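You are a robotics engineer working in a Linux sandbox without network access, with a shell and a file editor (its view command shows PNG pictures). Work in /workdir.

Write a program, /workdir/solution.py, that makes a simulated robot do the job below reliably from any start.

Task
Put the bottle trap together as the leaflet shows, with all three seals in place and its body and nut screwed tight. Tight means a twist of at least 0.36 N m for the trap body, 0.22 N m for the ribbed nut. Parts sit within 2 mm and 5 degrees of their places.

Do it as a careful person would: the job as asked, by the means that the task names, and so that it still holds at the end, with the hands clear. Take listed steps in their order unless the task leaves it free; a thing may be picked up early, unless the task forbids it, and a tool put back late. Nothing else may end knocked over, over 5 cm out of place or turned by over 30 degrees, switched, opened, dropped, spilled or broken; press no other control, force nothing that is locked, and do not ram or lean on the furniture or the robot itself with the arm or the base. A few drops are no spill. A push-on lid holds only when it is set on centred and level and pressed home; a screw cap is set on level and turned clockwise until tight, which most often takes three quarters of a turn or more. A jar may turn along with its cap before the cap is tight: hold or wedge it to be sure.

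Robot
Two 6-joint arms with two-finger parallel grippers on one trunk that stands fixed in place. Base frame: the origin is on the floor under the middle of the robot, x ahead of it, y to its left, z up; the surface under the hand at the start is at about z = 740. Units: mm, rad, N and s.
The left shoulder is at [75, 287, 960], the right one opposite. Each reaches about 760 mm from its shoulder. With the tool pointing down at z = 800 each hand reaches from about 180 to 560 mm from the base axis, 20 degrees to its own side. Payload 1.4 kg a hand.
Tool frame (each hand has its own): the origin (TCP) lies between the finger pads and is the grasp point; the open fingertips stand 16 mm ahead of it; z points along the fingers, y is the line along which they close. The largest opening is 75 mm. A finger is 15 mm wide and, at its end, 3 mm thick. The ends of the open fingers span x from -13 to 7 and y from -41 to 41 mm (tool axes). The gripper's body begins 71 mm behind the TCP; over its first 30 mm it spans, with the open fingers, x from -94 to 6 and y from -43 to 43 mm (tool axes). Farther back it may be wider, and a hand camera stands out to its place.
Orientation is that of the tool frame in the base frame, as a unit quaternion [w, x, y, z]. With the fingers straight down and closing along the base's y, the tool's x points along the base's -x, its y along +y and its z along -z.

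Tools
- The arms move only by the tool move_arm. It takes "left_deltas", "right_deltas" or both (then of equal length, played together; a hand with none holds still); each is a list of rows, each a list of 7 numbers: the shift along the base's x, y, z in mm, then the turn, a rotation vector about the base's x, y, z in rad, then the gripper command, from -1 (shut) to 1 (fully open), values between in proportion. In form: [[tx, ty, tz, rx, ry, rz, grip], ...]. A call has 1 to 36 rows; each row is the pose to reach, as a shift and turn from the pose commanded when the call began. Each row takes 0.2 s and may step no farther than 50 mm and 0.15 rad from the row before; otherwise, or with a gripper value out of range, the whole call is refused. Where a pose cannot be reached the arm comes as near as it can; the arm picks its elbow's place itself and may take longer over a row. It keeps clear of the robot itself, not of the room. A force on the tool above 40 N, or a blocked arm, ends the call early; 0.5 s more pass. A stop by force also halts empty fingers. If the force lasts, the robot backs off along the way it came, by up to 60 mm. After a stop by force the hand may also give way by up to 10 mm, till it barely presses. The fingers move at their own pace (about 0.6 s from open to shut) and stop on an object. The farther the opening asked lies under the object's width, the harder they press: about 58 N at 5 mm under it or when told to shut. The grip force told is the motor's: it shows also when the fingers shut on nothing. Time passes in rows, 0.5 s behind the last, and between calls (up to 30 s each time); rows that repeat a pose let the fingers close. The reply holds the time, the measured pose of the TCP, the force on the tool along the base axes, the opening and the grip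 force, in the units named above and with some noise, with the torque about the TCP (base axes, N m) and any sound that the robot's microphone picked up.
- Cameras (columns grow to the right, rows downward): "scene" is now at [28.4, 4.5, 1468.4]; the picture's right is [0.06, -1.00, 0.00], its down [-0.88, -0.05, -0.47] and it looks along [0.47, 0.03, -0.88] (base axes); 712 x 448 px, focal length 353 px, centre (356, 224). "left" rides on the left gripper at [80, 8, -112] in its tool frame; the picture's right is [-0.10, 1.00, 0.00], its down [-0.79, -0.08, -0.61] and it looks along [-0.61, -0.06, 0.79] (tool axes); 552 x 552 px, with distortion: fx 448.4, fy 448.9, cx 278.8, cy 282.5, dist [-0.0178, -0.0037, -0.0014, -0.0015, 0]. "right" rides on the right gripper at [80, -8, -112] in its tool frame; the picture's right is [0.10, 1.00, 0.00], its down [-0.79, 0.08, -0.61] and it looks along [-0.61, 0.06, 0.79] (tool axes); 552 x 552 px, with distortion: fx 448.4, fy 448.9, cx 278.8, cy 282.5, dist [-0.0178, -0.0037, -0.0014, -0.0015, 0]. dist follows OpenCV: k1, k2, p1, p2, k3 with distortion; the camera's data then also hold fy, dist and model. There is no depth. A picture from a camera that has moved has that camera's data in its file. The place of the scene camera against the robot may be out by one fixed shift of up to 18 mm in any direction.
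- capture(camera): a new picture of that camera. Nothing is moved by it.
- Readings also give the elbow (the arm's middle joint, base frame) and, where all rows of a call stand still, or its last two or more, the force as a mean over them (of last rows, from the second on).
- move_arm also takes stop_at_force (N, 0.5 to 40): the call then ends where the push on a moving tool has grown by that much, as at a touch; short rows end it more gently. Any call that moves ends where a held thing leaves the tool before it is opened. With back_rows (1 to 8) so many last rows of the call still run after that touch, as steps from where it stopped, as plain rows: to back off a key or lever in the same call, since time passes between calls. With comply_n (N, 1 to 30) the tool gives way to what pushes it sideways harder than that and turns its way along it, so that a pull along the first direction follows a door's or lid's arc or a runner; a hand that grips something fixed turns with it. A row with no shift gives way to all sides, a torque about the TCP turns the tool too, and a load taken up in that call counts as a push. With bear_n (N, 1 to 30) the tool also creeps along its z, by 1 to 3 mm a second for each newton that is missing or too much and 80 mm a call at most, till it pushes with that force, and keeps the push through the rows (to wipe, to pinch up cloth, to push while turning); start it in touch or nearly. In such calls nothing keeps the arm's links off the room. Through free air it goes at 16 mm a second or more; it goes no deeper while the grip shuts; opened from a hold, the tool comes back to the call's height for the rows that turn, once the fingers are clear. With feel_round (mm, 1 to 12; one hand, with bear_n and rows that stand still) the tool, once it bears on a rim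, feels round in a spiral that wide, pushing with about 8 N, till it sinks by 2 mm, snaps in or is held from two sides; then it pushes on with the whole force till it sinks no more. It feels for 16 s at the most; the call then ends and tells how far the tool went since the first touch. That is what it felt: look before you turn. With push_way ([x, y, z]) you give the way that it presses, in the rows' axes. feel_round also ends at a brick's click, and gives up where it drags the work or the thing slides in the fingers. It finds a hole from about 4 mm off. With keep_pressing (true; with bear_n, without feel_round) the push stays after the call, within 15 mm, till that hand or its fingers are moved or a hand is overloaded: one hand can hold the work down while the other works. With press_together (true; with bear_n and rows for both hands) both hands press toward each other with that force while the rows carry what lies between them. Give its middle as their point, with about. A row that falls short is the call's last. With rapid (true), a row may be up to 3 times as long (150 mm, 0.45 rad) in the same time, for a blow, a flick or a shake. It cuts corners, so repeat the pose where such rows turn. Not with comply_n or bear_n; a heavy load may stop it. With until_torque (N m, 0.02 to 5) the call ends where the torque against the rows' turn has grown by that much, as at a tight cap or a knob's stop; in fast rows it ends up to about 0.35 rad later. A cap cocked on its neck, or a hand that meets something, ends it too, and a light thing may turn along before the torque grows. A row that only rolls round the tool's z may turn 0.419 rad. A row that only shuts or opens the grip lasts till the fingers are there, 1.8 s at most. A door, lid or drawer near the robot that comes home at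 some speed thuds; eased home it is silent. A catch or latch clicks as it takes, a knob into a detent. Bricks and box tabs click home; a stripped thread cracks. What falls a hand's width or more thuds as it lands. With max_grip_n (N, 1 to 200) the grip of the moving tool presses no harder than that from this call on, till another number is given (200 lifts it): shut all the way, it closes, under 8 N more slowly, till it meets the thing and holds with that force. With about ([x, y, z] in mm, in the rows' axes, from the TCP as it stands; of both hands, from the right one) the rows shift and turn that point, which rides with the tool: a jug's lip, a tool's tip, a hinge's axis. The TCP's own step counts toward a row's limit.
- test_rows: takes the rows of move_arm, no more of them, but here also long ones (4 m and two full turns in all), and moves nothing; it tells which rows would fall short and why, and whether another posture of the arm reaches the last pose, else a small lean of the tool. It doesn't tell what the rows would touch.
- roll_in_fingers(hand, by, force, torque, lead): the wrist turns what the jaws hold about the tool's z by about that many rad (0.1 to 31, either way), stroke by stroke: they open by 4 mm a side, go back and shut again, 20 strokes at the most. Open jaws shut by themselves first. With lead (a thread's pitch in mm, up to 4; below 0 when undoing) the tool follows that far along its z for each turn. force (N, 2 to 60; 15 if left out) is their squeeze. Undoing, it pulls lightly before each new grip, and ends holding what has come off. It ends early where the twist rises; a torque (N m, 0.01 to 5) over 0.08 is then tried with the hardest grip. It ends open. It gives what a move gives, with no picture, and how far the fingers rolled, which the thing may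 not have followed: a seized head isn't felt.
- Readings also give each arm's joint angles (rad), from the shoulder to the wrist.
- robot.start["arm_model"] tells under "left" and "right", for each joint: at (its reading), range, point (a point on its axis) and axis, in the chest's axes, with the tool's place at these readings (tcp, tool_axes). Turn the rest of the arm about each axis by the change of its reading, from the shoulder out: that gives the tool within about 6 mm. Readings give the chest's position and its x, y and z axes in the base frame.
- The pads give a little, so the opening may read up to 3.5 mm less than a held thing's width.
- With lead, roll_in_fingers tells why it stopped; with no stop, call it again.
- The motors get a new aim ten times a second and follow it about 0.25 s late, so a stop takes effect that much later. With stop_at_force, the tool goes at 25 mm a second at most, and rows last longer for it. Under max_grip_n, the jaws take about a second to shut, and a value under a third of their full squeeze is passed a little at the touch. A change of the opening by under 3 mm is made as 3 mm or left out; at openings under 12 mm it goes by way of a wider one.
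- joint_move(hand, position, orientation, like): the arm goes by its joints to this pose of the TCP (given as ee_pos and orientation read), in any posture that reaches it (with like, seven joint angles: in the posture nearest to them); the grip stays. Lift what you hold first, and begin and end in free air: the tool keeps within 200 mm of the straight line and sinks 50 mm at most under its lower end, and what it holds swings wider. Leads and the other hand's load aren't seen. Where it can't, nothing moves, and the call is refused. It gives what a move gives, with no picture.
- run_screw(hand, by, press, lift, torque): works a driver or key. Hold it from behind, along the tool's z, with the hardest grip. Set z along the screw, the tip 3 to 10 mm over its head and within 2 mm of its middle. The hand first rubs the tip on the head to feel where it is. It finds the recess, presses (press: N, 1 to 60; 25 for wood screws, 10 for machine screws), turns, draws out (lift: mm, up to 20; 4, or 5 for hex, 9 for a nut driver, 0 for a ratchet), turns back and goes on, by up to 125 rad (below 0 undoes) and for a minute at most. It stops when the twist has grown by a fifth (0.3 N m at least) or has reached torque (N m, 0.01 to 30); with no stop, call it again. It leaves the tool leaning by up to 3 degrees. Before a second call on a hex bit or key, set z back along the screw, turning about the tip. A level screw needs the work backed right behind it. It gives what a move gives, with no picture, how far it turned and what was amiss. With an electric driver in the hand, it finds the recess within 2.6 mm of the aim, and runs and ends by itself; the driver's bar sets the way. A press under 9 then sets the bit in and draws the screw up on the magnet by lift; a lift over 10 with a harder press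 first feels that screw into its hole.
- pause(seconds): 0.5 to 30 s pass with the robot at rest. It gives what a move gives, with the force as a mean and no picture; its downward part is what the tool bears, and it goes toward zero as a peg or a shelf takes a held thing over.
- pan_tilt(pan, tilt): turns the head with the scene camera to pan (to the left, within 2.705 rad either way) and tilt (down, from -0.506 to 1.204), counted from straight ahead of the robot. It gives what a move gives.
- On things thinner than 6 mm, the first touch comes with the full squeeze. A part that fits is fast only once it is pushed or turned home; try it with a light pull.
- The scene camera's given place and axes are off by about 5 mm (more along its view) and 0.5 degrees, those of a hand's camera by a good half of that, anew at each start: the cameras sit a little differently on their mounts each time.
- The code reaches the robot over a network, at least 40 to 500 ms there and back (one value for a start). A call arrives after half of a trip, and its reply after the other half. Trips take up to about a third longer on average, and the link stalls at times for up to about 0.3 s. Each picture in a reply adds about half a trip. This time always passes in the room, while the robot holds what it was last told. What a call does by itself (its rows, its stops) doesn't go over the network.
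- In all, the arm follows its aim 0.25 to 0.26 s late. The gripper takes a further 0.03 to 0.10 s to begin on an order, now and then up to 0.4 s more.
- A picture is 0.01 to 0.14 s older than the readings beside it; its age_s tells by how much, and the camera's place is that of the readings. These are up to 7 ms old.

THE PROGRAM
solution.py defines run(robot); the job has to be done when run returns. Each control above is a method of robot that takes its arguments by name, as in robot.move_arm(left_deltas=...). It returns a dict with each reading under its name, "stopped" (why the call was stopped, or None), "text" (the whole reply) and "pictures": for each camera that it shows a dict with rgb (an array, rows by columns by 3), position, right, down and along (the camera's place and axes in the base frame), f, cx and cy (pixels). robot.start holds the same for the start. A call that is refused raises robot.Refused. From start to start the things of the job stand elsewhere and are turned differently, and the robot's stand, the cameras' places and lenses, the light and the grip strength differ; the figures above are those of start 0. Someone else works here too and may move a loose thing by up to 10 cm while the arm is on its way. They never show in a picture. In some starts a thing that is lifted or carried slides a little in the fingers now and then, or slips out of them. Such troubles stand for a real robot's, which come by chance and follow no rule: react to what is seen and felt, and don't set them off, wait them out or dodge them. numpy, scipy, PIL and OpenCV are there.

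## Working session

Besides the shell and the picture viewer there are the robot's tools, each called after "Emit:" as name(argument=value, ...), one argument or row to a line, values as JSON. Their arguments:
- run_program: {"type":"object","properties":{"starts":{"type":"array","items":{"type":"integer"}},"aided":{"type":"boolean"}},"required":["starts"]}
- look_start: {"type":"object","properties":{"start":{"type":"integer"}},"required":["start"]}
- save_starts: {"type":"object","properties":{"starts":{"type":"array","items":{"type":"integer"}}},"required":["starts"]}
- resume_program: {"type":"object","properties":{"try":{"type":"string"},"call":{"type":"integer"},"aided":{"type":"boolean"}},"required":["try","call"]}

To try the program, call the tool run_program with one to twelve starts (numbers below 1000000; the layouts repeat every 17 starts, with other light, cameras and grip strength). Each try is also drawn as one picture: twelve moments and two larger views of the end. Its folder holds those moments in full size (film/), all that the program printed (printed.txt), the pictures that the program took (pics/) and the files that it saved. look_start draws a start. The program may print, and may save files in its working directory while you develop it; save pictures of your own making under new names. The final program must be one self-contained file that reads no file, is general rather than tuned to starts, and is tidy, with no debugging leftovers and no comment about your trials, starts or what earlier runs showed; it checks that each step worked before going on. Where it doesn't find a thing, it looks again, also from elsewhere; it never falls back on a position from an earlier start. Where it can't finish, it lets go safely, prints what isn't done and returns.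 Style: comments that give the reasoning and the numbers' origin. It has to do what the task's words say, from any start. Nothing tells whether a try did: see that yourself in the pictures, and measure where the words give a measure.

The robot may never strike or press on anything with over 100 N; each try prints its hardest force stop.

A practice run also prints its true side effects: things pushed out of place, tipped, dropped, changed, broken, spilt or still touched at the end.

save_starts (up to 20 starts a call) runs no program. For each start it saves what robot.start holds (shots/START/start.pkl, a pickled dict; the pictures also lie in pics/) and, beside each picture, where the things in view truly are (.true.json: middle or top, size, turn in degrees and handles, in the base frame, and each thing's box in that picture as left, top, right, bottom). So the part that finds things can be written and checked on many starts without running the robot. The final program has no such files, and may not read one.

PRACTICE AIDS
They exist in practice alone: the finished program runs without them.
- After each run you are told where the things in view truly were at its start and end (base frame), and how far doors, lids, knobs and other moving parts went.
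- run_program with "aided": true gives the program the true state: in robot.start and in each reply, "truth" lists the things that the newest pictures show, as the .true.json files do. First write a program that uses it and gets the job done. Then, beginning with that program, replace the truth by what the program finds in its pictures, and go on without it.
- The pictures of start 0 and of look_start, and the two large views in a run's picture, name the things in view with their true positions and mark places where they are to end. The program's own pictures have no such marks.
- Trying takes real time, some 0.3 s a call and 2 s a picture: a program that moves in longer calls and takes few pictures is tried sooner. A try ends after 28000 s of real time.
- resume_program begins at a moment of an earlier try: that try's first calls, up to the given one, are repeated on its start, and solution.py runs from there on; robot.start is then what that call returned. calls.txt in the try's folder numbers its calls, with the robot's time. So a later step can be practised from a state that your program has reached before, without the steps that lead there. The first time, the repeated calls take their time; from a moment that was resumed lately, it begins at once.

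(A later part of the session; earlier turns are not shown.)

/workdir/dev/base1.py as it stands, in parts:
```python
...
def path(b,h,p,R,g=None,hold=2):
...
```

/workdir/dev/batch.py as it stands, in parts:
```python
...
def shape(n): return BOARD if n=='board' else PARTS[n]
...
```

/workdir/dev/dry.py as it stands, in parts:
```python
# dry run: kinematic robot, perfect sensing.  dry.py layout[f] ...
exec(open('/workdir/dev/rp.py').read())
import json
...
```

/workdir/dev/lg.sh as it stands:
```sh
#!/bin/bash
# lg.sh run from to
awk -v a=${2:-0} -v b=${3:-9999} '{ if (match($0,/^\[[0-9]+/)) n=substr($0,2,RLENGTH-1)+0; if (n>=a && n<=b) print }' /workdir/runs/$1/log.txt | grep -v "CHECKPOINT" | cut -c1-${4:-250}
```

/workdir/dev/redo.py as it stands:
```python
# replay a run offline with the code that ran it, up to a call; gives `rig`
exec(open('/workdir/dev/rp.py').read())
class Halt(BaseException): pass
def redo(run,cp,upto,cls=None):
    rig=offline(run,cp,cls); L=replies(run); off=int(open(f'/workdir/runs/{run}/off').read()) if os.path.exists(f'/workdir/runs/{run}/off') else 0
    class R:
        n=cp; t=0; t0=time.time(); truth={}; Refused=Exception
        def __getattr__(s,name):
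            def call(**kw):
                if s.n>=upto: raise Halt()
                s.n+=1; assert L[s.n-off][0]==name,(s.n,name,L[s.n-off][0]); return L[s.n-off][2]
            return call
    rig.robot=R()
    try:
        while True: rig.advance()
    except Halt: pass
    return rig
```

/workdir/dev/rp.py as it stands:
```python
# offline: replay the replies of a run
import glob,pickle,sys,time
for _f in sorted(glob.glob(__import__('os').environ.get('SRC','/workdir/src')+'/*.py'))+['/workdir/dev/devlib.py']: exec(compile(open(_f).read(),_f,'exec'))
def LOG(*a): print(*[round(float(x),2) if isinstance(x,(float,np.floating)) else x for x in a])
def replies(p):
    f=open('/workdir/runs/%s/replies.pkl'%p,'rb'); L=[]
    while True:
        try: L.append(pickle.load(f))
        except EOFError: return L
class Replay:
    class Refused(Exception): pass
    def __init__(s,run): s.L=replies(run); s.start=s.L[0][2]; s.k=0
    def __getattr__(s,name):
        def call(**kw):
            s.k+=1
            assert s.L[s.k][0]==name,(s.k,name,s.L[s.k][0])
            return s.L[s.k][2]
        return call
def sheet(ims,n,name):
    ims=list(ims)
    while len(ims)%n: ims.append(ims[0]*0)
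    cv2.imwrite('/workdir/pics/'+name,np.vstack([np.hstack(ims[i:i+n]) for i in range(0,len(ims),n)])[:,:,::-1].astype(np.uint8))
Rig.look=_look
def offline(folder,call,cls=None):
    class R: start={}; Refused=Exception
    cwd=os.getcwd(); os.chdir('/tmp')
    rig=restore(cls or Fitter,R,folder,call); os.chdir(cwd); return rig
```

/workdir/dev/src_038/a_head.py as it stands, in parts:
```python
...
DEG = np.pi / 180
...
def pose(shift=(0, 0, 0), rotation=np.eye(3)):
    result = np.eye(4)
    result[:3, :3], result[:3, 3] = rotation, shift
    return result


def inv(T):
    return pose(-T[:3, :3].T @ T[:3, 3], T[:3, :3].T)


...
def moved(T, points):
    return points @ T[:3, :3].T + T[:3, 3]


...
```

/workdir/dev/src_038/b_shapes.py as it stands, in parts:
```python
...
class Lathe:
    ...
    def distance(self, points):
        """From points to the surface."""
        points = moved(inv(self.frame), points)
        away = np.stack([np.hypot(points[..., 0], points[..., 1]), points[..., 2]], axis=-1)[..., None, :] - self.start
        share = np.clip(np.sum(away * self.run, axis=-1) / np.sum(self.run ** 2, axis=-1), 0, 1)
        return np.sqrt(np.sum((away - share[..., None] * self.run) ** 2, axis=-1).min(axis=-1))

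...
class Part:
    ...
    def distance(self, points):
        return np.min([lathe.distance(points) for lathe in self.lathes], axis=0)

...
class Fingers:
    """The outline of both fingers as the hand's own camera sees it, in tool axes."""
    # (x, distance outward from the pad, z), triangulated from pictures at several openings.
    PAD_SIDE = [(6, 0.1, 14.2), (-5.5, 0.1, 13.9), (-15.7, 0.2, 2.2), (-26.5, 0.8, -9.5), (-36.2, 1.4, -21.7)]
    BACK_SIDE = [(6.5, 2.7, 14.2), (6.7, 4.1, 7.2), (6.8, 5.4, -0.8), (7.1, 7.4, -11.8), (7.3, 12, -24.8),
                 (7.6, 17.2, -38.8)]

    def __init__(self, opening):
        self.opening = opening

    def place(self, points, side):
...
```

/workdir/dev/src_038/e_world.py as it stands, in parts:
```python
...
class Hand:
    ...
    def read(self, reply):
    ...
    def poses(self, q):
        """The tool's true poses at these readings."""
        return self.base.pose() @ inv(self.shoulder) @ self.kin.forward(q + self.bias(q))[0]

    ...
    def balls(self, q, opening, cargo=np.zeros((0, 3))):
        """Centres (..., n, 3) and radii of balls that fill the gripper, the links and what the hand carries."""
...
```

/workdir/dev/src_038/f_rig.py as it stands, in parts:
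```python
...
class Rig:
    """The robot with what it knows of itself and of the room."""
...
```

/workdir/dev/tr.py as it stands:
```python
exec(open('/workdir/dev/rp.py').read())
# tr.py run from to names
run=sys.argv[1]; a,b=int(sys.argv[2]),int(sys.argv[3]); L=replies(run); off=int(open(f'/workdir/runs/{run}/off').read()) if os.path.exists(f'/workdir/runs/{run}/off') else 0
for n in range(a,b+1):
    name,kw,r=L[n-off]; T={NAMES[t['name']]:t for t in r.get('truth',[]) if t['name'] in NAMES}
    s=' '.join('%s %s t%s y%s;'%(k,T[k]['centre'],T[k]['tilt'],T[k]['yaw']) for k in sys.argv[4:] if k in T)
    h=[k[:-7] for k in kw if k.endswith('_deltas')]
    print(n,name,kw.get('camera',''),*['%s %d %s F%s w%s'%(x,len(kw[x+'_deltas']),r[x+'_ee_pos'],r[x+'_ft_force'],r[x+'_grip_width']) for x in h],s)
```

Emit:
run_program(
  starts=[71,67,73,53,60,55,63,64],
  aided=true,
)

```text
start 71: the program ran to its end; ended at 916 s after 450 calls; force stops 0; side effects: none; picture: runs/038_start71/film.png
truly, at the start (base frame, mm): trap cup middle [441.0, 15.0, 777.0], turned 102.0 degrees; cup seal middle [346.0, 175.0, 761.0], turned -90.0 degrees; dip tube middle [580.0, 266.0, 757.0], turned -88.0 degrees; cone washer middle [346.0, -45.0, 763.0], turned -90.0 degrees; inlet pipe middle [204.0, -35.0, 755.0], turned 90.0 degrees; flat washer middle [346.0, -135.0, 761.0], turned -90.0 degrees; trap body middle [544.0, 108.0, 773.0], turned -18.0 degrees; ribbed nut middle [529.0, 15.0, 759.0], turned 58.0 degrees; trap parts board middle [396.0, 60.0, 752.0], turned -90.0 degrees; trap leaflet middle [717.0, 108.0, 873.0], turned -94.0 degrees
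truly, at the end (base frame, mm): trap cup middle [396.0, 36.0, 777.0], turned 39.0 degrees; cup seal middle [395.0, 36.0, 794.0], turned -23.0 degrees; cone washer middle [395.0, 36.0, 877.0], turned -128.0 degrees; inlet pipe middle [396.0, 35.0, 906.0], turned 166.0 degrees; flat washer middle [396.0, 36.0, 944.0], turned -56.0 degrees; trap body middle [395.0, 22.0, 836.0], turned -94.0 degrees; ribbed nut middle [396.0, 36.0, 875.0], turned 101.0 degrees; trap parts board middle [396.0, 60.0, 752.0], turned -90.0 degrees
undone []

start 67: the program ran to its end; ended at 720 s after 384 calls; force stops 0; side effects: none; picture: runs/038_start67/film.png
truly, at the start (base frame, mm): trap cup middle [474.0, 20.0, 777.0], turned 104.0 degrees; cup seal middle [295.0, 118.0, 761.0], turned -91.0 degrees; dip tube middle [360.0, -88.0, 798.0], turned -110.0 degrees; cone washer middle [293.0, -102.0, 763.0], turned -91.0 degrees; inlet pipe middle [235.0, -34.0, 791.0], turned -116.0 degrees; flat washer middle [292.0, -192.0, 761.0], turned -91.0 degrees; trap body middle [390.0, 253.0, 776.0], turned -122.0 degrees; ribbed nut middle [201.0, -241.0, 758.0], turned 129.0 degrees; trap parts board middle [344.0, 2.0, 752.0], turned -91.0 degrees; trap leaflet middle [653.0, 122.0, 873.0], turned -85.0 degrees
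truly, at the end (base frame, mm): trap cup middle [373.0, 24.0, 777.0], turned -166.0 degrees; cup seal middle [372.0, 23.0, 794.0], turned 126.0 degrees; cone washer middle [374.0, 24.0, 877.0], turned 174.0 degrees; inlet pipe middle [373.0, 24.0, 906.0], turned -122.0 degrees; flat washer middle [372.0, 24.0, 944.0], turned -126.0 degrees; trap body middle [386.0, 26.0, 836.0], turned 7.0 degrees; ribbed nut middle [373.0, 24.0, 875.0], turned -32.0 degrees; trap parts board middle [344.0, 2.0, 752.0], turned -91.0 degrees
undone []

start 73: the program ran to its end; ended at 1173 s after 648 calls; force stops 0; side effects: trap pipe on the floor; picture: runs/038_start73/film.png
truly, at the start (base frame, mm): trap cup middle [516.0, -108.0, 777.0], turned 129.0 degrees; cup seal middle [356.0, 74.0, 761.0], turned -87.0 degrees; dip tube middle [473.0, 304.0, 757.0], turned 3.0 degrees; cone washer middle [366.0, -146.0, 763.0], turned -87.0 degrees; inlet pipe middle [322.0, -51.0, 791.0], turned 99.0 degrees; flat washer middle [370.0, -236.0, 761.0], turned -87.0 degrees; trap body middle [480.0, 129.0, 777.0], turned -89.0 degrees; ribbed nut middle [510.0, -272.0, 759.0], turned -132.0 degrees; trap parts board middle [411.0, -39.0, 752.0], turned -87.0 degrees
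truly, at the end (base frame, mm): trap cup middle [443.0, -30.0, 777.0], turned 19.0 degrees; dip tube middle [442.0, -30.0, 825.0], turned 142.0 degrees; cone washer middle [442.0, -30.0, 877.0], turned 127.0 degrees; flat washer middle [370.0, -236.0, 761.0], turned -87.0 degrees; trap body middle [456.0, -29.0, 836.0], turned 5.0 degrees; ribbed nut middle [443.0, -30.0, 875.0], turned -75.0 degrees; trap parts board middle [411.0, -39.0, 752.0], turned -87.0 degrees; trap leaflet middle [718.0, -28.0, 873.0], turned -99.0 degrees
Mishap: the cup is not where it was
Mishap: the pipe is not where it was
Mishap: not found: pipe
Mishap: not found: pipe
Mishap: not found: pipe
Mishap: not found: pipe
Mishap: not found: pipe
ry: f(*a,**k)
         ~^^^^^^^^
  File "solution.py", line 2358, in job
    rig.work(); print('undone',rig.undone())
    ~~~~~~~~^^
  File "solution.py", line 2252, in work
    in_a_row = 0 if self.attempt(self.advance) else in_a_row + 1
                    ~~~~~~~~~~~~^^^^^^^^^^^^^^
  File "solution.py", line 2355, in attempt
    if self.troubles>self.most: raise SystemExit('too many troubles')
                                ^^^^^^^^^^^^^^^^^^^^^^^^^^^^^^^^^^^^^
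SystemExit: too many troubles

start 53: the program ran to its end; ended at 723 s after 379 calls; force stops 0; side effects: none; picture: runs/038_start53/film.png
truly, at the start (base frame, mm): trap cup middle [295.0, 143.0, 777.0], turned -113.0 degrees; cup seal middle [317.0, 254.0, 761.0], turned -96.0 degrees; dip tube middle [405.0, 174.0, 798.0], turned 169.0 degrees; cone washer middle [294.0, 35.0, 763.0], turned -96.0 degrees; inlet pipe middle [392.0, -137.0, 791.0], turned 28.0 degrees; flat washer middle [285.0, -54.0, 761.0], turned -96.0 degrees; trap body middle [491.0, 130.0, 773.0], turned -67.0 degrees; ribbed nut middle [370.0, 330.0, 759.0], turned -31.0 degrees; trap parts board middle [355.0, 135.0, 752.0], turned -96.0 degrees; trap leaflet middle [683.0, 98.0, 873.0], turned -83.0 degrees
truly, at the end (base frame, mm): trap cup middle [416.0, -24.0, 777.0], turned -17.0 degrees; cup seal middle [416.0, -25.0, 794.0], turned -145.0 degrees; cone washer middle [416.0, -25.0, 877.0], turned -13.0 degrees; inlet pipe middle [416.0, -25.0, 906.0], turned 65.0 degrees; flat washer middle [416.0, -24.0, 944.0], turned -50.0 degrees; trap body middle [429.0, -23.0, 836.0], turned 7.0 degrees; ribbed nut middle [416.0, -24.0, 875.0], turned -145.0 degrees; trap parts board middle [355.0, 135.0, 752.0], turned -96.0 degrees
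undone []

start 60: the program ran to its end; ended at 859 s after 396 calls; force stops 0; side effects: none; picture: runs/038_start60/film.png
truly, at the start (base frame, mm): trap cup middle [518.0, 172.0, 777.0], turned 156.0 degrees; cup seal middle [371.0, 85.0, 761.0], turned -84.0 degrees; dip tube middle [399.0, 20.0, 798.0], turned -100.0 degrees; cone washer middle [392.0, -135.0, 763.0], turned -84.0 degrees; inlet pipe middle [524.0, -272.0, 791.0], turned -16.0 degrees; flat washer middle [400.0, -224.0, 761.0], turned -84.0 degrees; trap body middle [380.0, 222.0, 776.0], turned 125.0 degrees; ribbed nut middle [560.0, -89.0, 759.0], turned 81.0 degrees; trap parts board middle [431.0, -25.0, 752.0], turned -84.0 degrees
truly, at the end (base frame, mm): trap cup middle [440.0, -27.0, 777.0], turned -52.0 degrees; cup seal middle [439.0, -28.0, 794.0], turned -130.0 degrees; cone washer middle [441.0, -27.0, 877.0], turned 174.0 degrees; inlet pipe middle [440.0, -27.0, 906.0], turned 31.0 degrees; flat washer middle [441.0, -27.0, 944.0], turned -130.0 degrees; trap body middle [452.0, -23.0, 836.0], turned 19.0 degrees; ribbed nut middle [440.0, -27.0, 875.0], turned -76.0 degrees; trap parts board middle [431.0, -25.0, 752.0], turned -84.0 degrees
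undone []

start 55: the program ran to its end; ended at 829 s after 380 calls; force stops 0; side effects: none; picture: runs/038_start55/film.png
truly, at the start (base frame, mm): trap cup middle [513.0, 58.0, 777.0], turned -72.0 degrees; cup seal middle [410.0, 199.0, 761.0], turned -94.0 degrees; dip tube middle [583.0, 277.0, 798.0], turned -157.0 degrees; cone washer middle [394.0, -21.0, 763.0], turned -94.0 degrees; inlet pipe middle [360.0, 66.0, 791.0], turned -160.0 degrees; flat washer middle [387.0, -110.0, 761.0], turned -94.0 degrees; trap body middle [391.0, 322.0, 776.0], turned 107.0 degrees; ribbed nut middle [316.0, -46.0, 759.0], turned 156.0 degrees; trap parts board middle [451.0, 81.0, 752.0], turned -94.0 degrees
truly, at the end (base frame, mm): trap cup middle [465.0, 144.0, 777.0], turned 73.0 degrees; cup seal middle [465.0, 143.0, 794.0], turned 28.0 degrees; cone washer middle [466.0, 144.0, 877.0], turned -49.0 degrees; inlet pipe middle [465.0, 144.0, 906.0], turned -159.0 degrees; flat washer middle [466.0, 144.0, 944.0], turned -27.0 degrees; trap body middle [463.0, 131.0, 836.0], turned -101.0 degrees; ribbed nut middle [465.0, 144.0, 875.0], turned 107.0 degrees; trap parts board middle [451.0, 81.0, 752.0], turned -94.0 degrees
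Mishap: the cup is not where it was
undone []

start 63: the program ran to its end; ended at 691 s after 409 calls; force stops 0; side effects: none; picture: runs/038_start63/film.png
truly, at the start (base frame, mm): trap cup middle [539.0, 19.0, 777.0], turned 159.0 degrees; cup seal middle [387.0, 121.0, 761.0], turned -82.0 degrees; dip tube middle [553.0, 124.0, 798.0], turned 149.0 degrees; cone washer middle [419.0, -97.0, 763.0], turned -82.0 degrees; inlet pipe middle [371.0, -262.0, 791.0], turned -132.0 degrees; flat washer middle [433.0, -186.0, 761.0], turned -82.0 degrees; trap body middle [389.0, 242.0, 776.0], turned -178.0 degrees; ribbed nut middle [338.0, -115.0, 759.0], turned -141.0 degrees; trap parts board middle [454.0, 14.0, 752.0], turned -82.0 degrees
truly, at the end (base frame, mm): trap cup middle [430.0, -31.0, 777.0], turned 39.0 degrees; cup seal middle [431.0, -31.0, 794.0], turned -145.0 degrees; inlet pipe middle [430.0, -30.0, 906.0], turned -148.0 degrees; flat washer middle [430.0, -30.0, 944.0], turned -142.0 degrees; trap body middle [425.0, -43.0, 836.0], turned -112.0 degrees; ribbed nut middle [430.0, -31.0, 875.0], turned -55.0 degrees; trap parts board middle [454.0, 14.0, 752.0], turned -82.0 degrees
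undone []

start 64: the program ran to its end; ended at 685 s after 354 calls; force stops 0; side effects: none; picture: runs/038_start64/film.png
truly, at the start (base frame, mm): trap cup middle [397.0, 102.0, 777.0], turned -68.0 degrees; cup seal middle [403.0, 213.0, 761.0], turned -92.0 degrees; dip tube middle [543.0, 111.0, 798.0], turned 164.0 degrees; cone washer middle [396.0, -7.0, 763.0], turned -92.0 degrees; inlet pipe middle [576.0, -29.0, 791.0], turned 153.0 degrees; flat washer middle [393.0, -97.0, 761.0], turned -92.0 degrees; trap body middle [564.0, 287.0, 776.0], turned -40.0 degrees; ribbed nut middle [496.0, 46.0, 759.0], turned 169.0 degrees; trap parts board middle [450.0, 96.0, 752.0], turned -92.0 degrees
truly, at the end (base frame, mm): trap cup middle [438.0, 47.0, 777.0], turned -29.0 degrees; cup seal middle [437.0, 47.0, 794.0], turned 107.0 degrees; cone washer middle [437.0, 48.0, 877.0], turned -133.0 degrees; inlet pipe middle [437.0, 48.0, 906.0], turned 169.0 degrees; flat washer middle [437.0, 49.0, 944.0], turned -122.0 degrees; trap body middle [428.0, 56.0, 836.0], turned 138.0 degrees; ribbed nut middle [438.0, 47.0, 875.0], turned -166.0 degrees; trap parts board middle [450.0, 96.0, 752.0], turned -92.0 degrees
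undone []
```

```bash
cd /workdir; grep -E "TROUBLE|TEXT" runs/038_start73/log.txt | cut -c1-160; n=$(grep "pipe is not" runs/038_start73/log.txt | head -1 | sed 's/\[\([0-9]*\).*/\1/'); dev/lg.sh 038_start73 $((n-30)) $((n+3)) 200 | grep -v TRUTH; python dev/tr.py 038_start73 $((n-25)) $((n+3)) pipe | cut -c1-200
```

```text
[20 58/127] TROUBLE Stuck('the cup is not where it was') False
   TEXT 131 ['stopped in row 20 (right hand): the torque grew by the amount asked; the commanded pose is now the measured one']
   TEXT 140 ['stopped in row 2 (right hand): the torque grew by the amount asked; the commanded pose is now the measured one']
   TEXT 266 ['heard: thud, thud']
   TEXT 300 ['stopped in row 4 (right hand): the torque grew by the amount asked; the commanded pose is now the measured one']
[321 625/1084] TROUBLE Stuck('the pipe is not where it was') False
[388 738/1216] TROUBLE Stuck('not found: pipe') False
[452 846/1330] TROUBLE Stuck('not found: pipe') False
[520 959/1456] TROUBLE Stuck('not found: pipe') False
[585 1059/1560] TROUBLE Stuck('not found: pipe') False
[648 1173/1675] TROUBLE Stuck('not found: pipe') False
[293 577/959] wind 234.91 -0.0 0.03
[297 579/970] looks [('cup', [0.72, None]), ('nut', [None, 0.39])]
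[299 589/996] clasp nut 52.8 57.8
   TEXT 300 ['stopped in row 4 (right hand): the torque grew by the amount asked; the commanded pose is now the measured one']
[301 592/1005] wind 21.77 0.31 0.38
[302 593/1008] wind 24.06 0.38 0.45
[303 594/1011] wind 25.21 0.45 0.53
[307 599/1025] tight nut [-0.1 -0.5 36. ]
[309 599/1028] looks [('cup', [0.79, 0.0]), ('nut', [None, 0.48])]
[309 599/1028] home nut [ 0.2 -0.2 36.6]
[309 599/1031] site [442.8 -24.2 777. ] [105.2] 14 20 2.85
[309 599/1031] carry nut 0.79
[318 616/1076] set down nut 0.54 [ 1.1 -1.7 -1.7 -0.1  1.2 51.7]
[318 616/1076] plan pipe 1.0 left tilt 30.0
[321 625/1084] close in pipe 0.0
[321 625/1084] TROUBLE Stuck('the pipe is not where it was') False
296 capture left pipe [231.0, -173.0, 20.0] t83 y96.0;
297 capture right pipe [231.0, -173.0, 20.0] t83 y96.0;
298 move_arm  right 33 [363.2, -8.8, 966.9] F[-0.8, -0.2, 0.3] w66.4 pipe [231.0, -173.0, 20.0] t83 y96.0;
299 move_arm  right 1 [362.7, -11.2, 963.8] F[-1.6, 0.2, 0.2] w52.8 pipe [231.0, -173.0, 20.0] t83 y96.0;
300 move_arm  right 21 [361.9, -9.6, 962.4] F[1.2, 0.3, 0.3] w52.8 pipe [231.0, -173.0, 20.0] t83 y96.0;
301 move_arm  right 2 [361.4, -9.7, 961.7] F[0.3, -0.4, -0.5] w52.8 pipe [231.0, -173.0, 20.0] t83 y96.0;
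302 move_arm  right 2 [360.9, -9.6, 961.2] F[0.1, 0.3, 0.1] w52.8 pipe [231.0, -173.0, 20.0] t83 y96.0;
303 move_arm  right 2 [360.5, -8.9, 961.4] F[-0.4, -0.5, 0.4] w52.8 pipe [231.0, -173.0, 20.0] t83 y96.0;
304 move_arm  right 2 [360.4, -8.8, 961.4] F[0.3, 0.5, 0.5] w52.8 pipe [231.0, -173.0, 20.0] t83 y96.0;
305 move_arm  left 2 [411.0, 77.8, 893.2] F[-2.4, 1.2, -0.1] w54.2 pipe [231.0, -173.0, 20.0] t83 y96.0;
306 move_arm  left 1 [410.7, 77.5, 893.1] F[-4.7, 1.4, 0.3] w75.0 pipe [231.0, -173.0, 20.0] t83 y96.0;
307 move_arm  left 7 [412.4, 103.1, 933.3] F[-0.7, 0.4, -2.1] w75.0 pipe [231.0, -173.0, 20.0] t83 y96.0;
308 capture left pipe [231.0, -173.0, 20.0] t83 y96.0;
309 capture right pipe [231.0, -173.0, 20.0] t83 y96.0;
310 move_arm  left 12 [247.2, 356.2, 989.7] F[2.2, 0.4, 0.2] w75.0 pipe [231.0, -173.0, 20.0] t83 y96.0;
311 move_arm  right 10 [435.3, -24.8, 911.3] F[-6.8, -5.5, 0.8] w52.8 pipe [231.0, -173.0, 20.0] t83 y96.0;
312 capture right pipe [231.0, -173.0, 20.0] t83 y96.0;
313 move_arm  right 4 [437.7, -26.6, 891.4] F[2.0, 1.8, 0.2] w52.6 pipe [231.0, -173.0, 20.0] t83 y96.0;
314 move_arm  right 2 [439.9, -26.2, 890.1] F[-3.4, -2.0, -0.1] w52.6 pipe [231.0, -173.0, 20.0] t83 y96.0;
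315 move_arm  right 2 [439.7, -26.1, 891.6] F[-0.8, -1.6, -0.9] w52.8 pipe [231.0, -173.0, 20.0] t83 y96.0;
316 move_arm  right 1 [440.5, -26.6, 891.7] F[-1.3, -1.3, -0.4] w68.7 pipe [231.0, -173.0, 20.0] t83 y96.0;
317 move_arm  right 7 [442.3, -26.3, 946.5] F[-1.8, -1.7, -1.7] w68.7 pipe [231.0, -173.0, 20.0] t83 y96.0;
318 capture right pipe [231.0, -173.0, 20.0] t83 y96.0;
319 move_arm  right 21 [250.4, -304.6, 991.2] F[1.4, 0.2, 0.9] w68.7 pipe [231.0, -173.0, 20.0] t83 y96.0;
320 move_arm  left 13 [309.7, -23.5, 880.5] F[-0.8, 1.1, 0.7] w65.9 pipe [231.0, -173.0, 20.0] t83 y96.0;
321 capture left pipe [231.0, -173.0, 20.0] t83 y96.0;
322 pause  pipe [231.0, -173.0, 20.0] t83 y96.0;
323 move_arm  left 13 [246.2, 354.8, 991.5] F[-2.7, -1.2, -2.8] w65.9 pipe [231.0, -173.0, 20.0] t83 y96.0;
324 move_arm  right 8 [259.7, -101.3, 1000.6] F[1.9, 0.2, 0.6] w68.7 pipe [231.0, -173.0, 20.0] t83 y96.0;
```

```bash
cd /workdir; dev/lg.sh 038_start73 240 272 200 | grep -v TRUTH; python dev/tr.py 038_start73 252 268 pipe nut | cut -c1-220; grep -E "site|found pipe" runs/038_start73/log.txt | cut -c1-200
```

```text
[244 448/643] looks [('body', [0.58, 0.55]), ('nut', [0.75, 0.6])]
[244 448/643] end nut 0.16 0.28
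[244 448/643] align nut [ 0.1  0.1 57.7] [0.1 0.1] [-0.2  0.1]
[245 451/646] lower nut 46.89 [ 0.3  0.2 46.7] [1.1 1.1 0.1]
[250 455/652] looks [('body', [0.59, 0.62]), ('nut', [0.59, 0.55])]
[250 455/652] seat nut 0.59 [-0.  -0.2  0.1] [-0.2 -0.4]
[253 465/658] close in nut 0.53
[255 467/661] close in nut 0.57
[257 471/664] clasp nut 52.4 58.0
[263 488/699] lifted nut 42 0.89 1.38 20.71
[264 488/702] outlet [10.   9.8  9.3  8.6  7.7  7.2  6.6  6.   6.2  6.2  6.6  6.7  6.7  7.5 11.1  7.6  7.5  7.1  7.6  8.3  9.8 10.1 10.5 11.3]
   TEXT 266 ['heard: thud, thud']
[266 502/741] station 2.67 [416.3  72.6 894.4] [-0.4 -0.8  0.5] 1.6
[268 505/747] close in cup 0.87
[270 507/753] close in cup 0.75
[272 511/760] clasp cup 54.5 57.5
252 move_arm  right 19 [394.3, -8.6, 951.0] F[-0.8, -3.2, -0.7] w65.9 pipe [320.0, -51.0, 791.0] t0 y106.0; nut [398.0, -13.0, 882.0] t0 y-97.0;
253 capture right pipe [320.0, -51.0, 791.0] t0 y106.0; nut [398.0, -13.0, 882.0] t0 y-97.0;
254 move_arm  right 5 [394.1, -7.5, 922.1] F[0.6, 0.2, 1.1] w65.9 pipe [320.0, -51.0, 791.0] t0 y106.0; nut [398.0, -13.0, 882.0] t0 y-97.0;
255 capture right pipe [320.0, -51.0, 791.0] t0 y106.0; nut [398.0, -13.0, 882.0] t0 y-97.0;
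256 move_arm  right 5 [394.9, -7.3, 899.3] F[2.6, 3.4, 0.9] w65.9 pipe [320.0, -51.0, 791.0] t0 y106.0; nut [398.0, -13.0, 882.0] t0 y-97.0;
257 move_arm  right 1 [394.7, -7.3, 898.8] F[1.3, 1.8, 1.7] w52.4 pipe [320.0, -51.0, 791.0] t0 y106.0; nut [399.0, -13.0, 882.0] t0 y-97.0;
258 move_arm  right 22 [393.5, -5.9, 894.8] F[2.2, 2.7, 6.7] w52.4 pipe [320.0, -51.0, 791.0] t0 y106.0; nut [395.0, -14.0, 882.0] t0 y155.0;
259 move_arm  right 22 [393.3, -8.1, 895.6] F[1.6, 2.2, 7.5] w52.4 pipe [320.0, -51.0, 791.0] t0 y106.0; nut [391.0, -12.0, 881.0] t1 y29.0;
260 move_arm  right 2 [392.7, -6.9, 896.9] F[1.3, 0.0, 0.1] w52.4 pipe [320.0, -51.0, 791.0] t0 y106.0; nut [391.0, -12.0, 881.0] t1 y29.0;
261 move_arm  right 5 [391.6, -8.7, 914.9] F[-0.5, 1.2, -1.9] w52.4 pipe [320.0, -51.0, 791.0] t0 y106.0; nut [390.0, -13.0, 899.0] t2 y29.0;
262 move_arm  left 18 [431.7, 79.4, 896.9] F[-1.0, 1.0, 0.8] w52.5 pipe [320.0, -51.0, 791.0] t0 y106.0; nut [390.0, -13.0, 899.0] t2 y29.0;
263 capture left pipe [320.0, -51.0, 791.0] t0 y106.0; nut [390.0, -13.0, 899.0] t2 y29.0;
264 capture right pipe [320.0, -51.0, 791.0] t0 y106.0; nut [390.0, -13.0, 899.0] t2 y29.0;
265 move_arm  left 18 [246.7, 355.2, 989.5] F[2.0, -0.1, 2.0] w52.5 pipe [320.0, -51.0, 791.0] t0 y106.0; nut [390.0, -13.0, 899.0] t2 y29.0;
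266 move_arm  right 35 [355.8, -18.1, 963.3] F[0.0, 0.2, -0.6] w52.4 pipe [231.0, -173.0, 20.0] t83 y96.0; nut [367.0, -11.0, 945.0] t61 y-70.0;
267 move_arm  left 12 [417.1, 106.2, 941.0] F[-1.6, 0.2, 0.4] w74.5 pipe [231.0, -173.0, 20.0] t83 y96.0; nut [367.0, -11.0, 945.0] t61 y-70.0;
268 capture left pipe [231.0, -173.0, 20.0] t83 y96.0; nut [367.0, -11.0, 945.0] t61 y-70.0;
[13 36/90] found pipe 0.72 [  7.2 -89.3  39.9] [-0.  0. 10.] [(0.61, 'cup'), (0.35, 'nut'), (0.32, 'nut')]
[17 45/113] site [391.6 -14.5 777. ] [61.1] 11 12 6.12
[25 65/152] site [391.1 -15.2 777. ] [61.1] 11 12 6.12
[147 310/485] site [401.6 -11.1 777. ] [72.7] 12 16 6.3
[309 599/1031] site [442.8 -24.2 777. ] [105.2] 14 20 2.85
```

```bash
cd /workdir; python dev/tr.py 038_start73 261 266 body cup | cut -c1-220; cat > dev/t76.py <<'EOF'
import os
os.environ['SRC']='/workdir/dev/src_038'
exec(open('/workdir/dev/redo.py').read())
paths=[]
_f=Rig.follow
def f(s,p,*a,**k):
    paths.append((s.robot.n,{h:(h.q.copy(),v) for h,v in p.items()},s.cargo(s.hands[1]).copy())); return _f(s,p,*a,**k)
Rig.follow=f
rig=redo('038_start73',250,265)
n,p,cargo=paths[-1]; h=rig.hands[1]; path=p[h][1]; pipe=rig.parts['pipe']
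print(n,'pipe',pipe.pose()[:3,3],'body x',rig.parts['body'].pose()[:3,0], np.degrees(np.arctan2(*rig.parts['body'].pose()[1::-1,0])),'cup',rig.cup.pose()[:3,3])
c,r=h.balls(path,h.opening,cargo); d=pipe.shape.distance(moved(inv(pipe.pose()),c))-r
cupT=h.poses(path)@inv(h.pose())@rig.cup.pose()
for k in range(len(path)):
    j=d[k].argmin(); print(k,path[k]/DEG,'cup',cupT[k,:3,3],cupT[k,:3,2]*10,'d %.1f'%d[k,j],'cargo' if j<len(cargo) else j-len(cargo),c[k,j])
EOF
python dev/t76.py
```

```text
261 move_arm  right 5 [391.6, -8.7, 914.9] F[-0.5, 1.2, -1.9] w52.4 body [381.0, -4.0, 854.0] t2 y127.0; cup [388.0, -15.0, 795.0] t2 y142.0;
262 move_arm  left 18 [431.7, 79.4, 896.9] F[-1.0, 1.0, 0.8] w52.5 body [381.0, -4.0, 855.0] t2 y127.0; cup [388.0, -15.0, 795.0] t2 y142.0;
263 capture left body [381.0, -4.0, 855.0] t2 y127.0; cup [388.0, -15.0, 795.0] t2 y142.0;
264 capture right body [381.0, -4.0, 855.0] t2 y127.0; cup [388.0, -15.0, 795.0] t2 y142.0;
265 move_arm  left 18 [246.7, 355.2, 989.5] F[2.0, -0.1, 2.0] w52.5 body [381.0, -3.0, 855.0] t2 y127.0; cup [388.0, -15.0, 796.0] t2 y142.0;
266 move_arm  right 35 [355.8, -18.1, 963.3] F[0.0, 0.2, -0.6] w52.4 body [398.0, 20.0, 931.0] t61 y-9.0; cup [413.0, 67.0, 895.0] t61 y3.0;
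[253 0/1] close in nut 0.53
[255 0/1] close in nut 0.57
[257 0/1] clasp nut 52.4 58.0
[263 0/2] lifted nut 42 0.89 1.38 20.71
[264 0/4] outlet [10.   9.8  9.3  8.6  7.7  7.2  6.6  6.   6.2  6.2  6.6  6.7  6.7  7.5 11.1  7.6  7.5  7.1  7.6  8.3  9.8 10.1 10.5 11.3]
265 pipe [323.7 -46.8 791.3] body x [-0.1 -1.   0. ] -96.24725882629592 cup [390.4 -11.5 794.7]
0 [ 35.7  34.6  74.2  70.7  89.3 111.8] cup [390.4 -11.5 794.7] [ 0.3  0.1 10. ] d 25.8 cargo [367.9 -30.4 811.9]
1 [ 35.9  33.6  76.2  68.1  88.8 106. ] cup [389.1  -6.8 793.9] [ 0.1 -0.1 10. ] d 25.8 cargo [362.5 -15.8 825.3]
2 [ 36.1  32.4  78.2  65.4  88.4 100. ] cup [387.6  -2.6 793.5] [-0.1 -0.3 10. ] d 25.4 cargo [361.5 -15.2 824.1]
3 [36.3 31.2 80.3 62.6 88.  93.7] cup [386.    1.2 793.5] [-0.3 -0.6 10. ] d 25.0 cargo [360.8 -15.  823.1]
4 [36.5 29.9 82.5 59.9 87.5 87.2] cup [384.5   4.4 793.7] [-0.5 -0.8 10. ] d 24.7 cargo [360.6 -15.3 822.2]
5 [36.7 28.5 84.7 57.1 87.  80.5] cup [383.1   7.2 794.1] [-0.7 -1.1  9.9] d 24.5 cargo [360.9 -15.8 821.5]
6 [36.9 27.1 86.9 54.2 86.5 73.6] cup [382.    9.5 794.7] [-0.9 -1.4  9.9] d 24.8 cargo [361.8 -16.6 820.8]
7 [37.1 25.6 89.2 51.4 86.  66.6] cup [381.2  11.3 795.5] [-1.1 -1.7  9.8] d 25.6 cargo [363.4 -17.6 820.4]
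8 [37.3 24.1 91.5 48.5 85.5 59.5] cup [380.9  12.7 796.3] [-1.4 -1.9  9.7] d 24.6 cargo [350.2 -11.1 846.3]
9 [37.5 22.5 93.9 45.5 85.  52.2] cup [381.   13.8 797.3] [-1.6 -2.2  9.6] d 22.6 cargo [351.2 -14.4 845.5]
10 [37.7 20.9 96.3 42.6 84.5 44.8] cup [381.8  14.7 798.4] [-1.8 -2.5  9.5] d 21.4 cargo [353.3 -17.6 844.8]
11 [37.9 19.2 98.7 39.7 83.9 37.4] cup [383.1  15.4 799.8] [-2.  -2.8  9.4] d 21.5 cargo [356.4 -20.7 844.4]
12 [ 38.1  17.6 101.1  36.7  83.4  29.9] cup [385.1  16.1 801.3] [-2.2 -3.1  9.3] d 22.9 cargo [360.6 -23.4 844.2]
13 [ 38.4  15.9 103.5  33.7  82.9  22.4] cup [387.7  16.9 803.2] [-2.4 -3.4  9.1] d 22.4 cargo [352.5 -15.2 844.8]
14 [ 38.6  14.3 105.9  30.8  82.3  14.9] cup [390.9  17.8 805.4] [-2.6 -3.7  8.9] d 23.2 cargo [357.1 -18.6 844.7]
15 [ 38.8  12.6 108.3  27.8  81.8   7.4] cup [394.6  18.9 808. ] [-2.8 -3.9  8.8] d 25.9 cargo [362.7 -21.3 845.1]
16 [ 39.   10.9 110.7  24.9  81.2  -0. ] cup [398.7  20.4 811.2] [-3.  -4.2  8.6] d 30.2 cargo [358.  -10.9 848.4]
17 [ 39.2   9.3 113.1  21.9  80.7  -7.4] cup [403.   22.2 814.9] [-3.2 -4.5  8.4] d 32.5 cargo [363.4 -13.5 849.2]
18 [ 39.5   7.7 115.4  19.   80.2 -14.8] cup [407.5  24.3 819.1] [-3.3 -4.8  8.1] d 36.5 cargo [369.5 -15.3 850.7]
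19 [ 39.7   6.1 117.8  16.1  79.7 -22. ] cup [412.   26.8 824. ] [-3.5 -5.   7.9] d 41.8 cargo [375.9 -16.5 852.9]
20 [ 39.9   4.6 120.1  13.2  79.2 -29.1] cup [416.4  29.7 829.4] [-3.6 -5.3  7.7] d 48.3 cargo [382.6 -16.9 856. ]
21 [ 40.1   3.1 122.4  10.3  78.7 -36.1] cup [420.5  32.9 835.4] [-3.7 -5.5  7.5] d 53.3 cargo [377.4  -5.1 862.5]
22 [ 40.3   1.7 124.6   7.5  78.2 -42.9] cup [424.2  36.3 841.9] [-3.9 -5.8  7.2] d 58.5 cargo [382.6  -5.2 865.9]
23 [ 40.5   0.4 126.8   4.7  77.7 -49.5] cup [427.4  40.  848.7] [-4. -6.  7.] d 64.4 cargo [387.7  -4.9 869.8]
24 [ 40.7  -0.9 128.9   2.   77.2 -55.9] cup [430.   43.7 855.8] [-4.1 -6.2  6.7] d 70.4 cargo [383.  -18.5 889.3]
25 [ 40.9  -2.1 131.   -0.8  76.8 -62.1] cup [432.   47.5 863.1] [-4.2 -6.4  6.5] d 76.5 cargo [387.3 -17.8 893.8]
26 [ 41.   -3.2 133.   -3.4  76.4 -68.1] cup [433.4  51.3 870.4] [-4.2 -6.6  6.2] d 82.6 cargo [391.  -16.6 898.6]
27 [ 41.2  -4.2 135.   -6.   75.9 -73.8] cup [434.1  55.  877.6] [-4.3 -6.7  6. ] d 87.1 cargo [381.   -4.9 906. ]
28 [ 41.4  -5.1 136.9  -8.6  75.6 -79.2] cup [434.2  58.6 884.6] [-4.3 -6.9  5.8] d 91.3 cargo [382.8  -4.2 909.8]
29 [ 41.5  -6.  138.7 -11.1  75.2 -84.2] cup [433.8  62.  891.2] [-4.4 -7.1  5.6] d 95.3 cargo [384.2  -3.3 913.5]
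30 [ 41.7  -6.6 140.4 -13.5  74.9 -89. ] cup [432.9  65.1 897.3] [-4.4 -7.2  5.3] d 99.1 cargo [385.2  -2.4 917.1]
31 [ 41.8  -7.2 142.  -15.9  74.5 -93.4] cup [431.6  67.9 902.7] [-4.5 -7.3  5.2] d 102.5 cargo [385.8  -1.4 920.4]
32 [ 41.9  -7.6 143.6 -18.2  74.3 -97.4] cup [430.   70.5 907.5] [-4.5 -7.4  5. ] d 105.3 cargo [386.1  -0.5 923.3]
33 [  42.    -7.9  145.   -20.4   74.  -101.1] cup [428.3  72.8 911.5] [-4.5 -7.5  4.8] d 106.7 3 [364.9 -17.3 938.3]
34 [  42.1   -8.1  146.4  -22.5   73.8 -104.3] cup [426.5  74.7 914.5] [-4.5 -7.6  4.7] d 107.0 6 [352.1 -21.2 941.8]
35 [  42.2   -8.1  147.6  -24.6   73.6 -107. ] cup [424.8  76.4 916.6] [-4.5 -7.7  4.5] d 105.7 18 [315.2 -59.9 952.2]
36 [  42.3   -7.9  148.7  -26.6   73.4 -109.4] cup [423.2  77.7 917.6] [-4.5 -7.7  4.4] d 103.7 18 [315.3 -60.6 950.2]
37 [  42.3   -7.6  149.7  -28.5   73.3 -111.2] cup [421.8  78.7 917.5] [-4.5 -7.8  4.3] d 101.3 18 [315.3 -61.2 947.8]
38 [  42.3   -7.   150.6  -30.2   73.2 -112.6] cup [420.8  79.5 916.3] [-4.5 -7.8  4.3] d 98.1 20 [269.6 -45.4 936.4]
39 [  42.4   -6.3  151.3  -31.9   73.1 -113.4] cup [420.2  79.9 913.8] [-4.5 -7.8  4.2] d 94.0 20 [269.6 -46.  932.2]
40 [  42.4   -5.4  151.9  -33.5   73.1 -113.7] cup [420.   80.  909.9] [-4.5 -7.8  4.2] d 89.8 20 [269.7 -46.3 927.8]
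```

```bash
cd /workdir; sed -n 60,175p src/b_shapes.py; grep -h "outlet" runs/03[238]*/log.txt | cut -d']' -f2- | cut -c1-150; python - <<'EOF'
exec(open('/workdir/dev/rp.py').read())
L=replies('038_start73')
sheet([np.clip(list(L[n][2]['pictures'].values())[0]['rgb']*1.3,0,255) for n in (263,264)],2,'a.png')
EOF
```

```text
        D = moved(inv(self.frame), ends) - P
        (r0, z0), (dr, dz) = self.start.T, self.run.T
        # On a cone dz * radius = u + v t, which squared is a quadratic in t.
        u, v = dz * r0 + dr * (P[:, 2:] - z0), dr * D[:, 2:]
        flat = [np.sum(a[:, :2] * b[:, :2], axis=1, keepdims=True) for a, b in ((D, D), (P, D), (P, P))]
        a, b, c = dz ** 2 * flat[0] - v * v, dz ** 2 * flat[1] - u * v, dz ** 2 * flat[2] - u * u
        root = np.sqrt(np.maximum(b * b - a * c, 0))
        hit = np.zeros(len(P), bool)
        for sign in (1, -1):
            t = (-b + sign * root) / np.where(np.abs(a) > 1e-9, a, 1e-9)
            r = np.sqrt(np.maximum((flat[0] * t + 2 * flat[1]) * t + flat[2], 0)) - r0
            z = P[:, 2:] + t * D[:, 2:] - z0
            share = (r * dr + z * dz) / (dr * dr + dz * dz)
            on_cone = np.abs(r * self.normal[:, 0] + z * self.normal[:, 1]) < 0.01
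            hit |= (on_cone & (t > 0) & (t < 1) & (share >= 0) & (share <= 1)).any(axis=1)
        return hit


def line_edges(corners, outward, step):
    """Edge rows along a polyline."""
    rows = []
    for a, b in zip(corners[:-1], corners[1:]):
        a, b = np.array(a, float), np.array(b, float)
        count = max(1, int(np.linalg.norm(b - a) / step))
        rows += [[a + (b - a) * (k + 0.5) / count, unit(b - a), outward] for k in range(count)]
    return np.array(rows, float)


class Part:
    """A rigid thing made of lathes. Its origin lies on its axis at half height; z points up when it is fitted."""

    def __init__(self, paint, *lathes):
        self.paint, self.lathes = paint, lathes
        self.radius, self.half = lathes[0].start.max(axis=0)
        self.reach = max(np.linalg.norm(lathe.start, axis=1).max() for lathe in lathes)
        self.skin = np.vstack([lathe.skin() for lathe in lathes])

    def distance(self, points):
        return np.min([lathe.distance(points) for lathe in self.lathes], axis=0)

    def cuts(self, starts, ends):
        return np.any([lathe.cuts(starts, ends) for lathe in self.lathes], axis=0)

    def edges(self, eye, step):
        """The edges that the eye sees, and the paint to look for at each."""
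        rows = np.vstack([lathe.edges(eye, step) for lathe in self.lathes])
        sight = unit(eye - rows[:, 0])
        clear = rows[:, 0] + 0.3 * rows[:, 2] + 0.5 * sight
        seen = ~self.cuts(clear, eye[None])
        if self.paint != "plain":  # colour changes only where something else lies behind the edge
            seen &= rows[:, 2].any(axis=1) & ~self.cuts(clear, clear - 150 * sight)
        return rows[seen], np.full(seen.sum(), self.paint)


class Board:
    """The parts board with its rails and pegs; origin in the middle of its top, x along its length."""
    HALF = np.array([280.2, 135.2])
    CORNER = 15.0
    # Rails: middle x, middle y, half length; each is 4.6 mm wide and 9 mm high.
    RAILS = [(-130.0, -50.0, 34.0), (-100.0, -50.0, 34.0), (95.5, -50.0, 23.5), (114.5, -50.0, 23.5),
             (185.0, -50.0, 24.0), (205.0, -50.0, 24.0)]
    PEGS = [(-110.2, 64.2), (204.7, 49.7)]
    PEG = [(0, 0), (11.6, 0), (11.6, 13.7), (0, 13.7)]

    def __init__(self):
        self.pegs = [Lathe(self.PEG, pose([x, y, 0])) for x, y in self.PEGS]

    def fittings_distance(self, points):
        rails = [box_distance(points, (x - 2.3, y - half, 0), (x + 2.3, y + half, 9)) for x, y, half in self.RAILS]
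        return np.min(rails + [peg.distance(points) for peg in self.pegs], axis=0)

    def distance(self, points):
        return np.minimum(box_distance(points, np.r_[-self.HALF, -20], np.r_[self.HALF, 0]),
                          self.fittings_distance(points))

    def edges(self, eye, step):
        sides = []
        for out, along in ((X, Y), (-X, Y), (Y, X), (-Y, X)):
            middle = out * np.r_[self.HALF, 0]
            end = along * (np.r_[self.HALF, 0] - self.CORNER)
            # The edges are rounded: the wood ends near the foot of a side that faces the eye, else near its top.
            middle = middle - (7.6 if (eye - middle) @ out > 0 else 1.5) * Z
            sides.append(line_edges([middle - end, middle + end], out, 4.0))
        fittings = [peg.edges(eye, 2.5) for peg in self.pegs]
        fittings = [rows[rows[:, 2].any(axis=1) & (rows[:, 0, 2] > 5)] for rows in fittings]
        for x, y, half in self.RAILS:
            for side in (1, -1):
                flank = x + 2.3 * side
                fittings.append(line_edges([(flank, y - half, 8.8), (flank, y + half, 8.8)], side * X, 4.0))
                fittings.append(line_edges([(x - 1, y + half * side, 8.8), (x + 1, y + half * side, 8.8)], side * Y, 1.0))
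        sides, fittings = np.vstack(sides), np.vstack(fittings)
        return np.vstack([sides, fittings]), np.array(["wood"] * len(sides) + ["light"] * len(fittings))


class Leaflet:
    """The A3 sheet, leaning back on its stand; origin on the table under the middle of its foot."""
    WIDTH, LENGTH = 420.0, 297.0
    UP = np.array([0, np.sin(28 * DEG), np.cos(28 * DEG)])

    def distance(self, points):
        sheet = np.stack([points[..., 0], points @ np.cross(self.UP, X), points @ self.UP], axis=-1)
        return box_distance(sheet, (-self.WIDTH / 2, 0, -50), (self.WIDTH / 2, 100, self.LENGTH))

    def edges(self, eye, step):
        a, b = (side * self.WIDTH / 2 * X + 2 * Z for side in (-1, 1))
        up = self.LENGTH * self.UP
        rows = np.vstack([line_edges(ends, out, 8.0) for ends, out in
                          (([a, b], -self.UP), ([a + up, b + up], self.UP), ([a, a + up], -X), ([b, b + up], X))])
        return rows, np.full(len(rows), "light")


class Fingers:
    """The outline of both fingers as the hand's own camera sees it, in tool axes."""
    # (x, distance outward from the pad, z), triangulated from pictures at several openings.
    PAD_SIDE = [(6, 0.1, 14.2), (-5.5, 0.1, 13.9), (-15.7, 0.2, 2.2), (-26.5, 0.8, -9.5), (-36.2, 1.4, -21.7)]
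    BACK_SIDE = [(6.5, 2.7, 14.2), (6.7, 4.1, 7.2), (6.8, 5.4, -0.8), (7.1, 7.4, -11.8), (7.3, 12, -24.8),
 outlet [ 8.5  8.6  8.6  7.2  6.7  6.2  6.3  6.1  6.3  5.9  6.1  6.5  7.   7.6 11.3  8.6  7.9  8.9  8.8  9.   8.6  7.9  9.2  8.8]
 outlet [10.   9.6  9.5  8.4  7.9  7.   7.2  6.5  6.2  5.9  6.2  7.4  7.5  8.4 11.7  9.1  8.6  9.8  9.7  9.9  9.6  8.6  8.6  9.4]
 outlet [ 5.8  7.1  7.8  8.9  8.8  9.4  9.9  9.3  9.1 11.  10.6 11.1 10.2  9.8 11.9  9.1  8.5  7.3  6.6  7.2  6.3  6.2  6.5  6.7]
 outlet [ 6.7  7.2  6.9  7.4  7.5  7.6  8.2  8.7 10.9 11.1 11.9 12.3 11.9 13.6 11.7 11.4 10.8  8.8  8.6  8.   7.3  6.7  7.2  7.7]
 outlet [ 5.9  6.1  6.2  6.8  7.9  8.   8.4  8.6  8.5  8.7 10.1 10.6 10.8 10.4 11.  10.3  8.8  7.9  7.6  5.7  6.4  6.8  5.8  5.8]
 outlet [ 9.5  8.4  8.4  7.8  6.6  6.9  6.2  6.6  7.   6.7  6.6  6.7  7.5  9.6 10.4 11.3 10.8 10.6  9.5 10.3 10.4 10.5 10.7 10.4]
 outlet [ 8.8  8.3  8.1  8.4  6.5  6.7  6.8  6.5  6.7  6.6  6.1  6.3  6.6  7.6  8.6 11.3  9.5  9.4  9.6  9.9  9.8  9.3  8.4  8.7]
 outlet [ 8.6  8.7  8.5  7.7  7.1  7.2  6.4  6.   6.1  6.2  6.8  7.4  8.  11.2  9.9  8.1  8.8  8.9  9.2  9.   7.6  8.3  9.   8.4]
 outlet [ 5.6  6.3  7.9  8.5  8.6  9.2  8.4  8.8  9.   9.2  9.5  8.5  7.8  8.6 11.6  7.9  6.7  6.2  5.1  5.3  5.   5.3  5.3  5.8]
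 outlet [ 7.1  6.5  6.9  6.7  6.8  6.3  6.9  7.8  8.3  8.1  8.3  7.8  8.1  8.9 11.  11.8 11.7 11.2 10.6 10.1 10.1  8.6  8.   7.6]
 outlet [ 6.6  6.3  6.   6.3  6.7  7.   6.9  7.2  6.8  7.6  7.8  9.  10.5 10.3 10.7 12.1 10.1  9.9  9.9  9.6  9.4  7.6  7.6  6.8]
 outlet [ 6.1  6.2  6.5  6.6  6.9  6.7  7.3  8.1  9.5  9.1  9.3  8.8  8.9  9.3 11.8 11.5 10.6 10.9  9.9  9.   8.4  8.2  6.9  7.2]
 outlet [ 9.3  8.8  8.2  9.3  7.   6.9  5.9  5.9  5.7  5.7  6.   6.9  7.4  8.7 10.2  7.3  7.3  7.5  7.5  9.2  8.7  9.5  9.3 10. ]
 outlet [ 7.6  7.6  8.3  8.5  8.   8.1  7.   7.2  6.5  6.7  6.7  6.9  7.3 10.   7.6  6.4  6.2  6.4  6.1  6.   7.6  7.9  8.3  8.3]
 outlet [ 6.3  6.3  6.9  6.4  5.3  6.   7.2  7.3  9.4  9.4  9.7  9.2  8.   8.8  9.  12.4 10.9 10.7 11.1 10.4 10.2  9.1  7.4  6.9]
 outlet [ 5.9  6.   6.9  7.3  7.6  8.4  8.9  9.7  9.6  9.6  9.5  9.8  9.9  8.5  8.1 11.1  7.5  6.8  6.4  5.3  5.8  5.4  5.5  5.8]
 outlet [ 7.7  7.6  8.5  9.5 10.2 10.6 11.2 11.  10.4  9.2 10.   9.1  9.2  8.4 11.9  9.   8.1  6.5  6.3  6.1  5.9  6.2  6.   6.9]
 outlet [ 6.4  7.5  8.8  8.7  8.7  8.6  8.5  8.4  9.8 10.1  9.6  9.7  9.6  9.5 11.6  8.   6.9  6.5  6.6  6.6  5.8  6.4  6.4  6.4]
 outlet [ 7.1  8.8  9.7  9.2 10.   9.8  9.1 10.1 10.7 11.1 11.1 10.2 10.1  8.9  9.1 12.   8.5  7.7  7.2  5.7  5.6  7.1  6.7  6.7]
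 outlet [8.1 8.1 8.  7.1 6.9 6.6 5.8 5.6 6.6 5.9 7.9 9.3 8.2 7.1 6.6 7.6 8.5 8.6 8.5 7.9 7.3 7.2 8.3 8.7]
 outlet [10.   9.8  9.3  8.6  7.7  7.2  6.6  6.   6.2  6.2  6.6  6.7  6.7  7.5 11.1  7.6  7.5  7.1  7.6  8.3  9.8 10.1 10.5 11.3]
```

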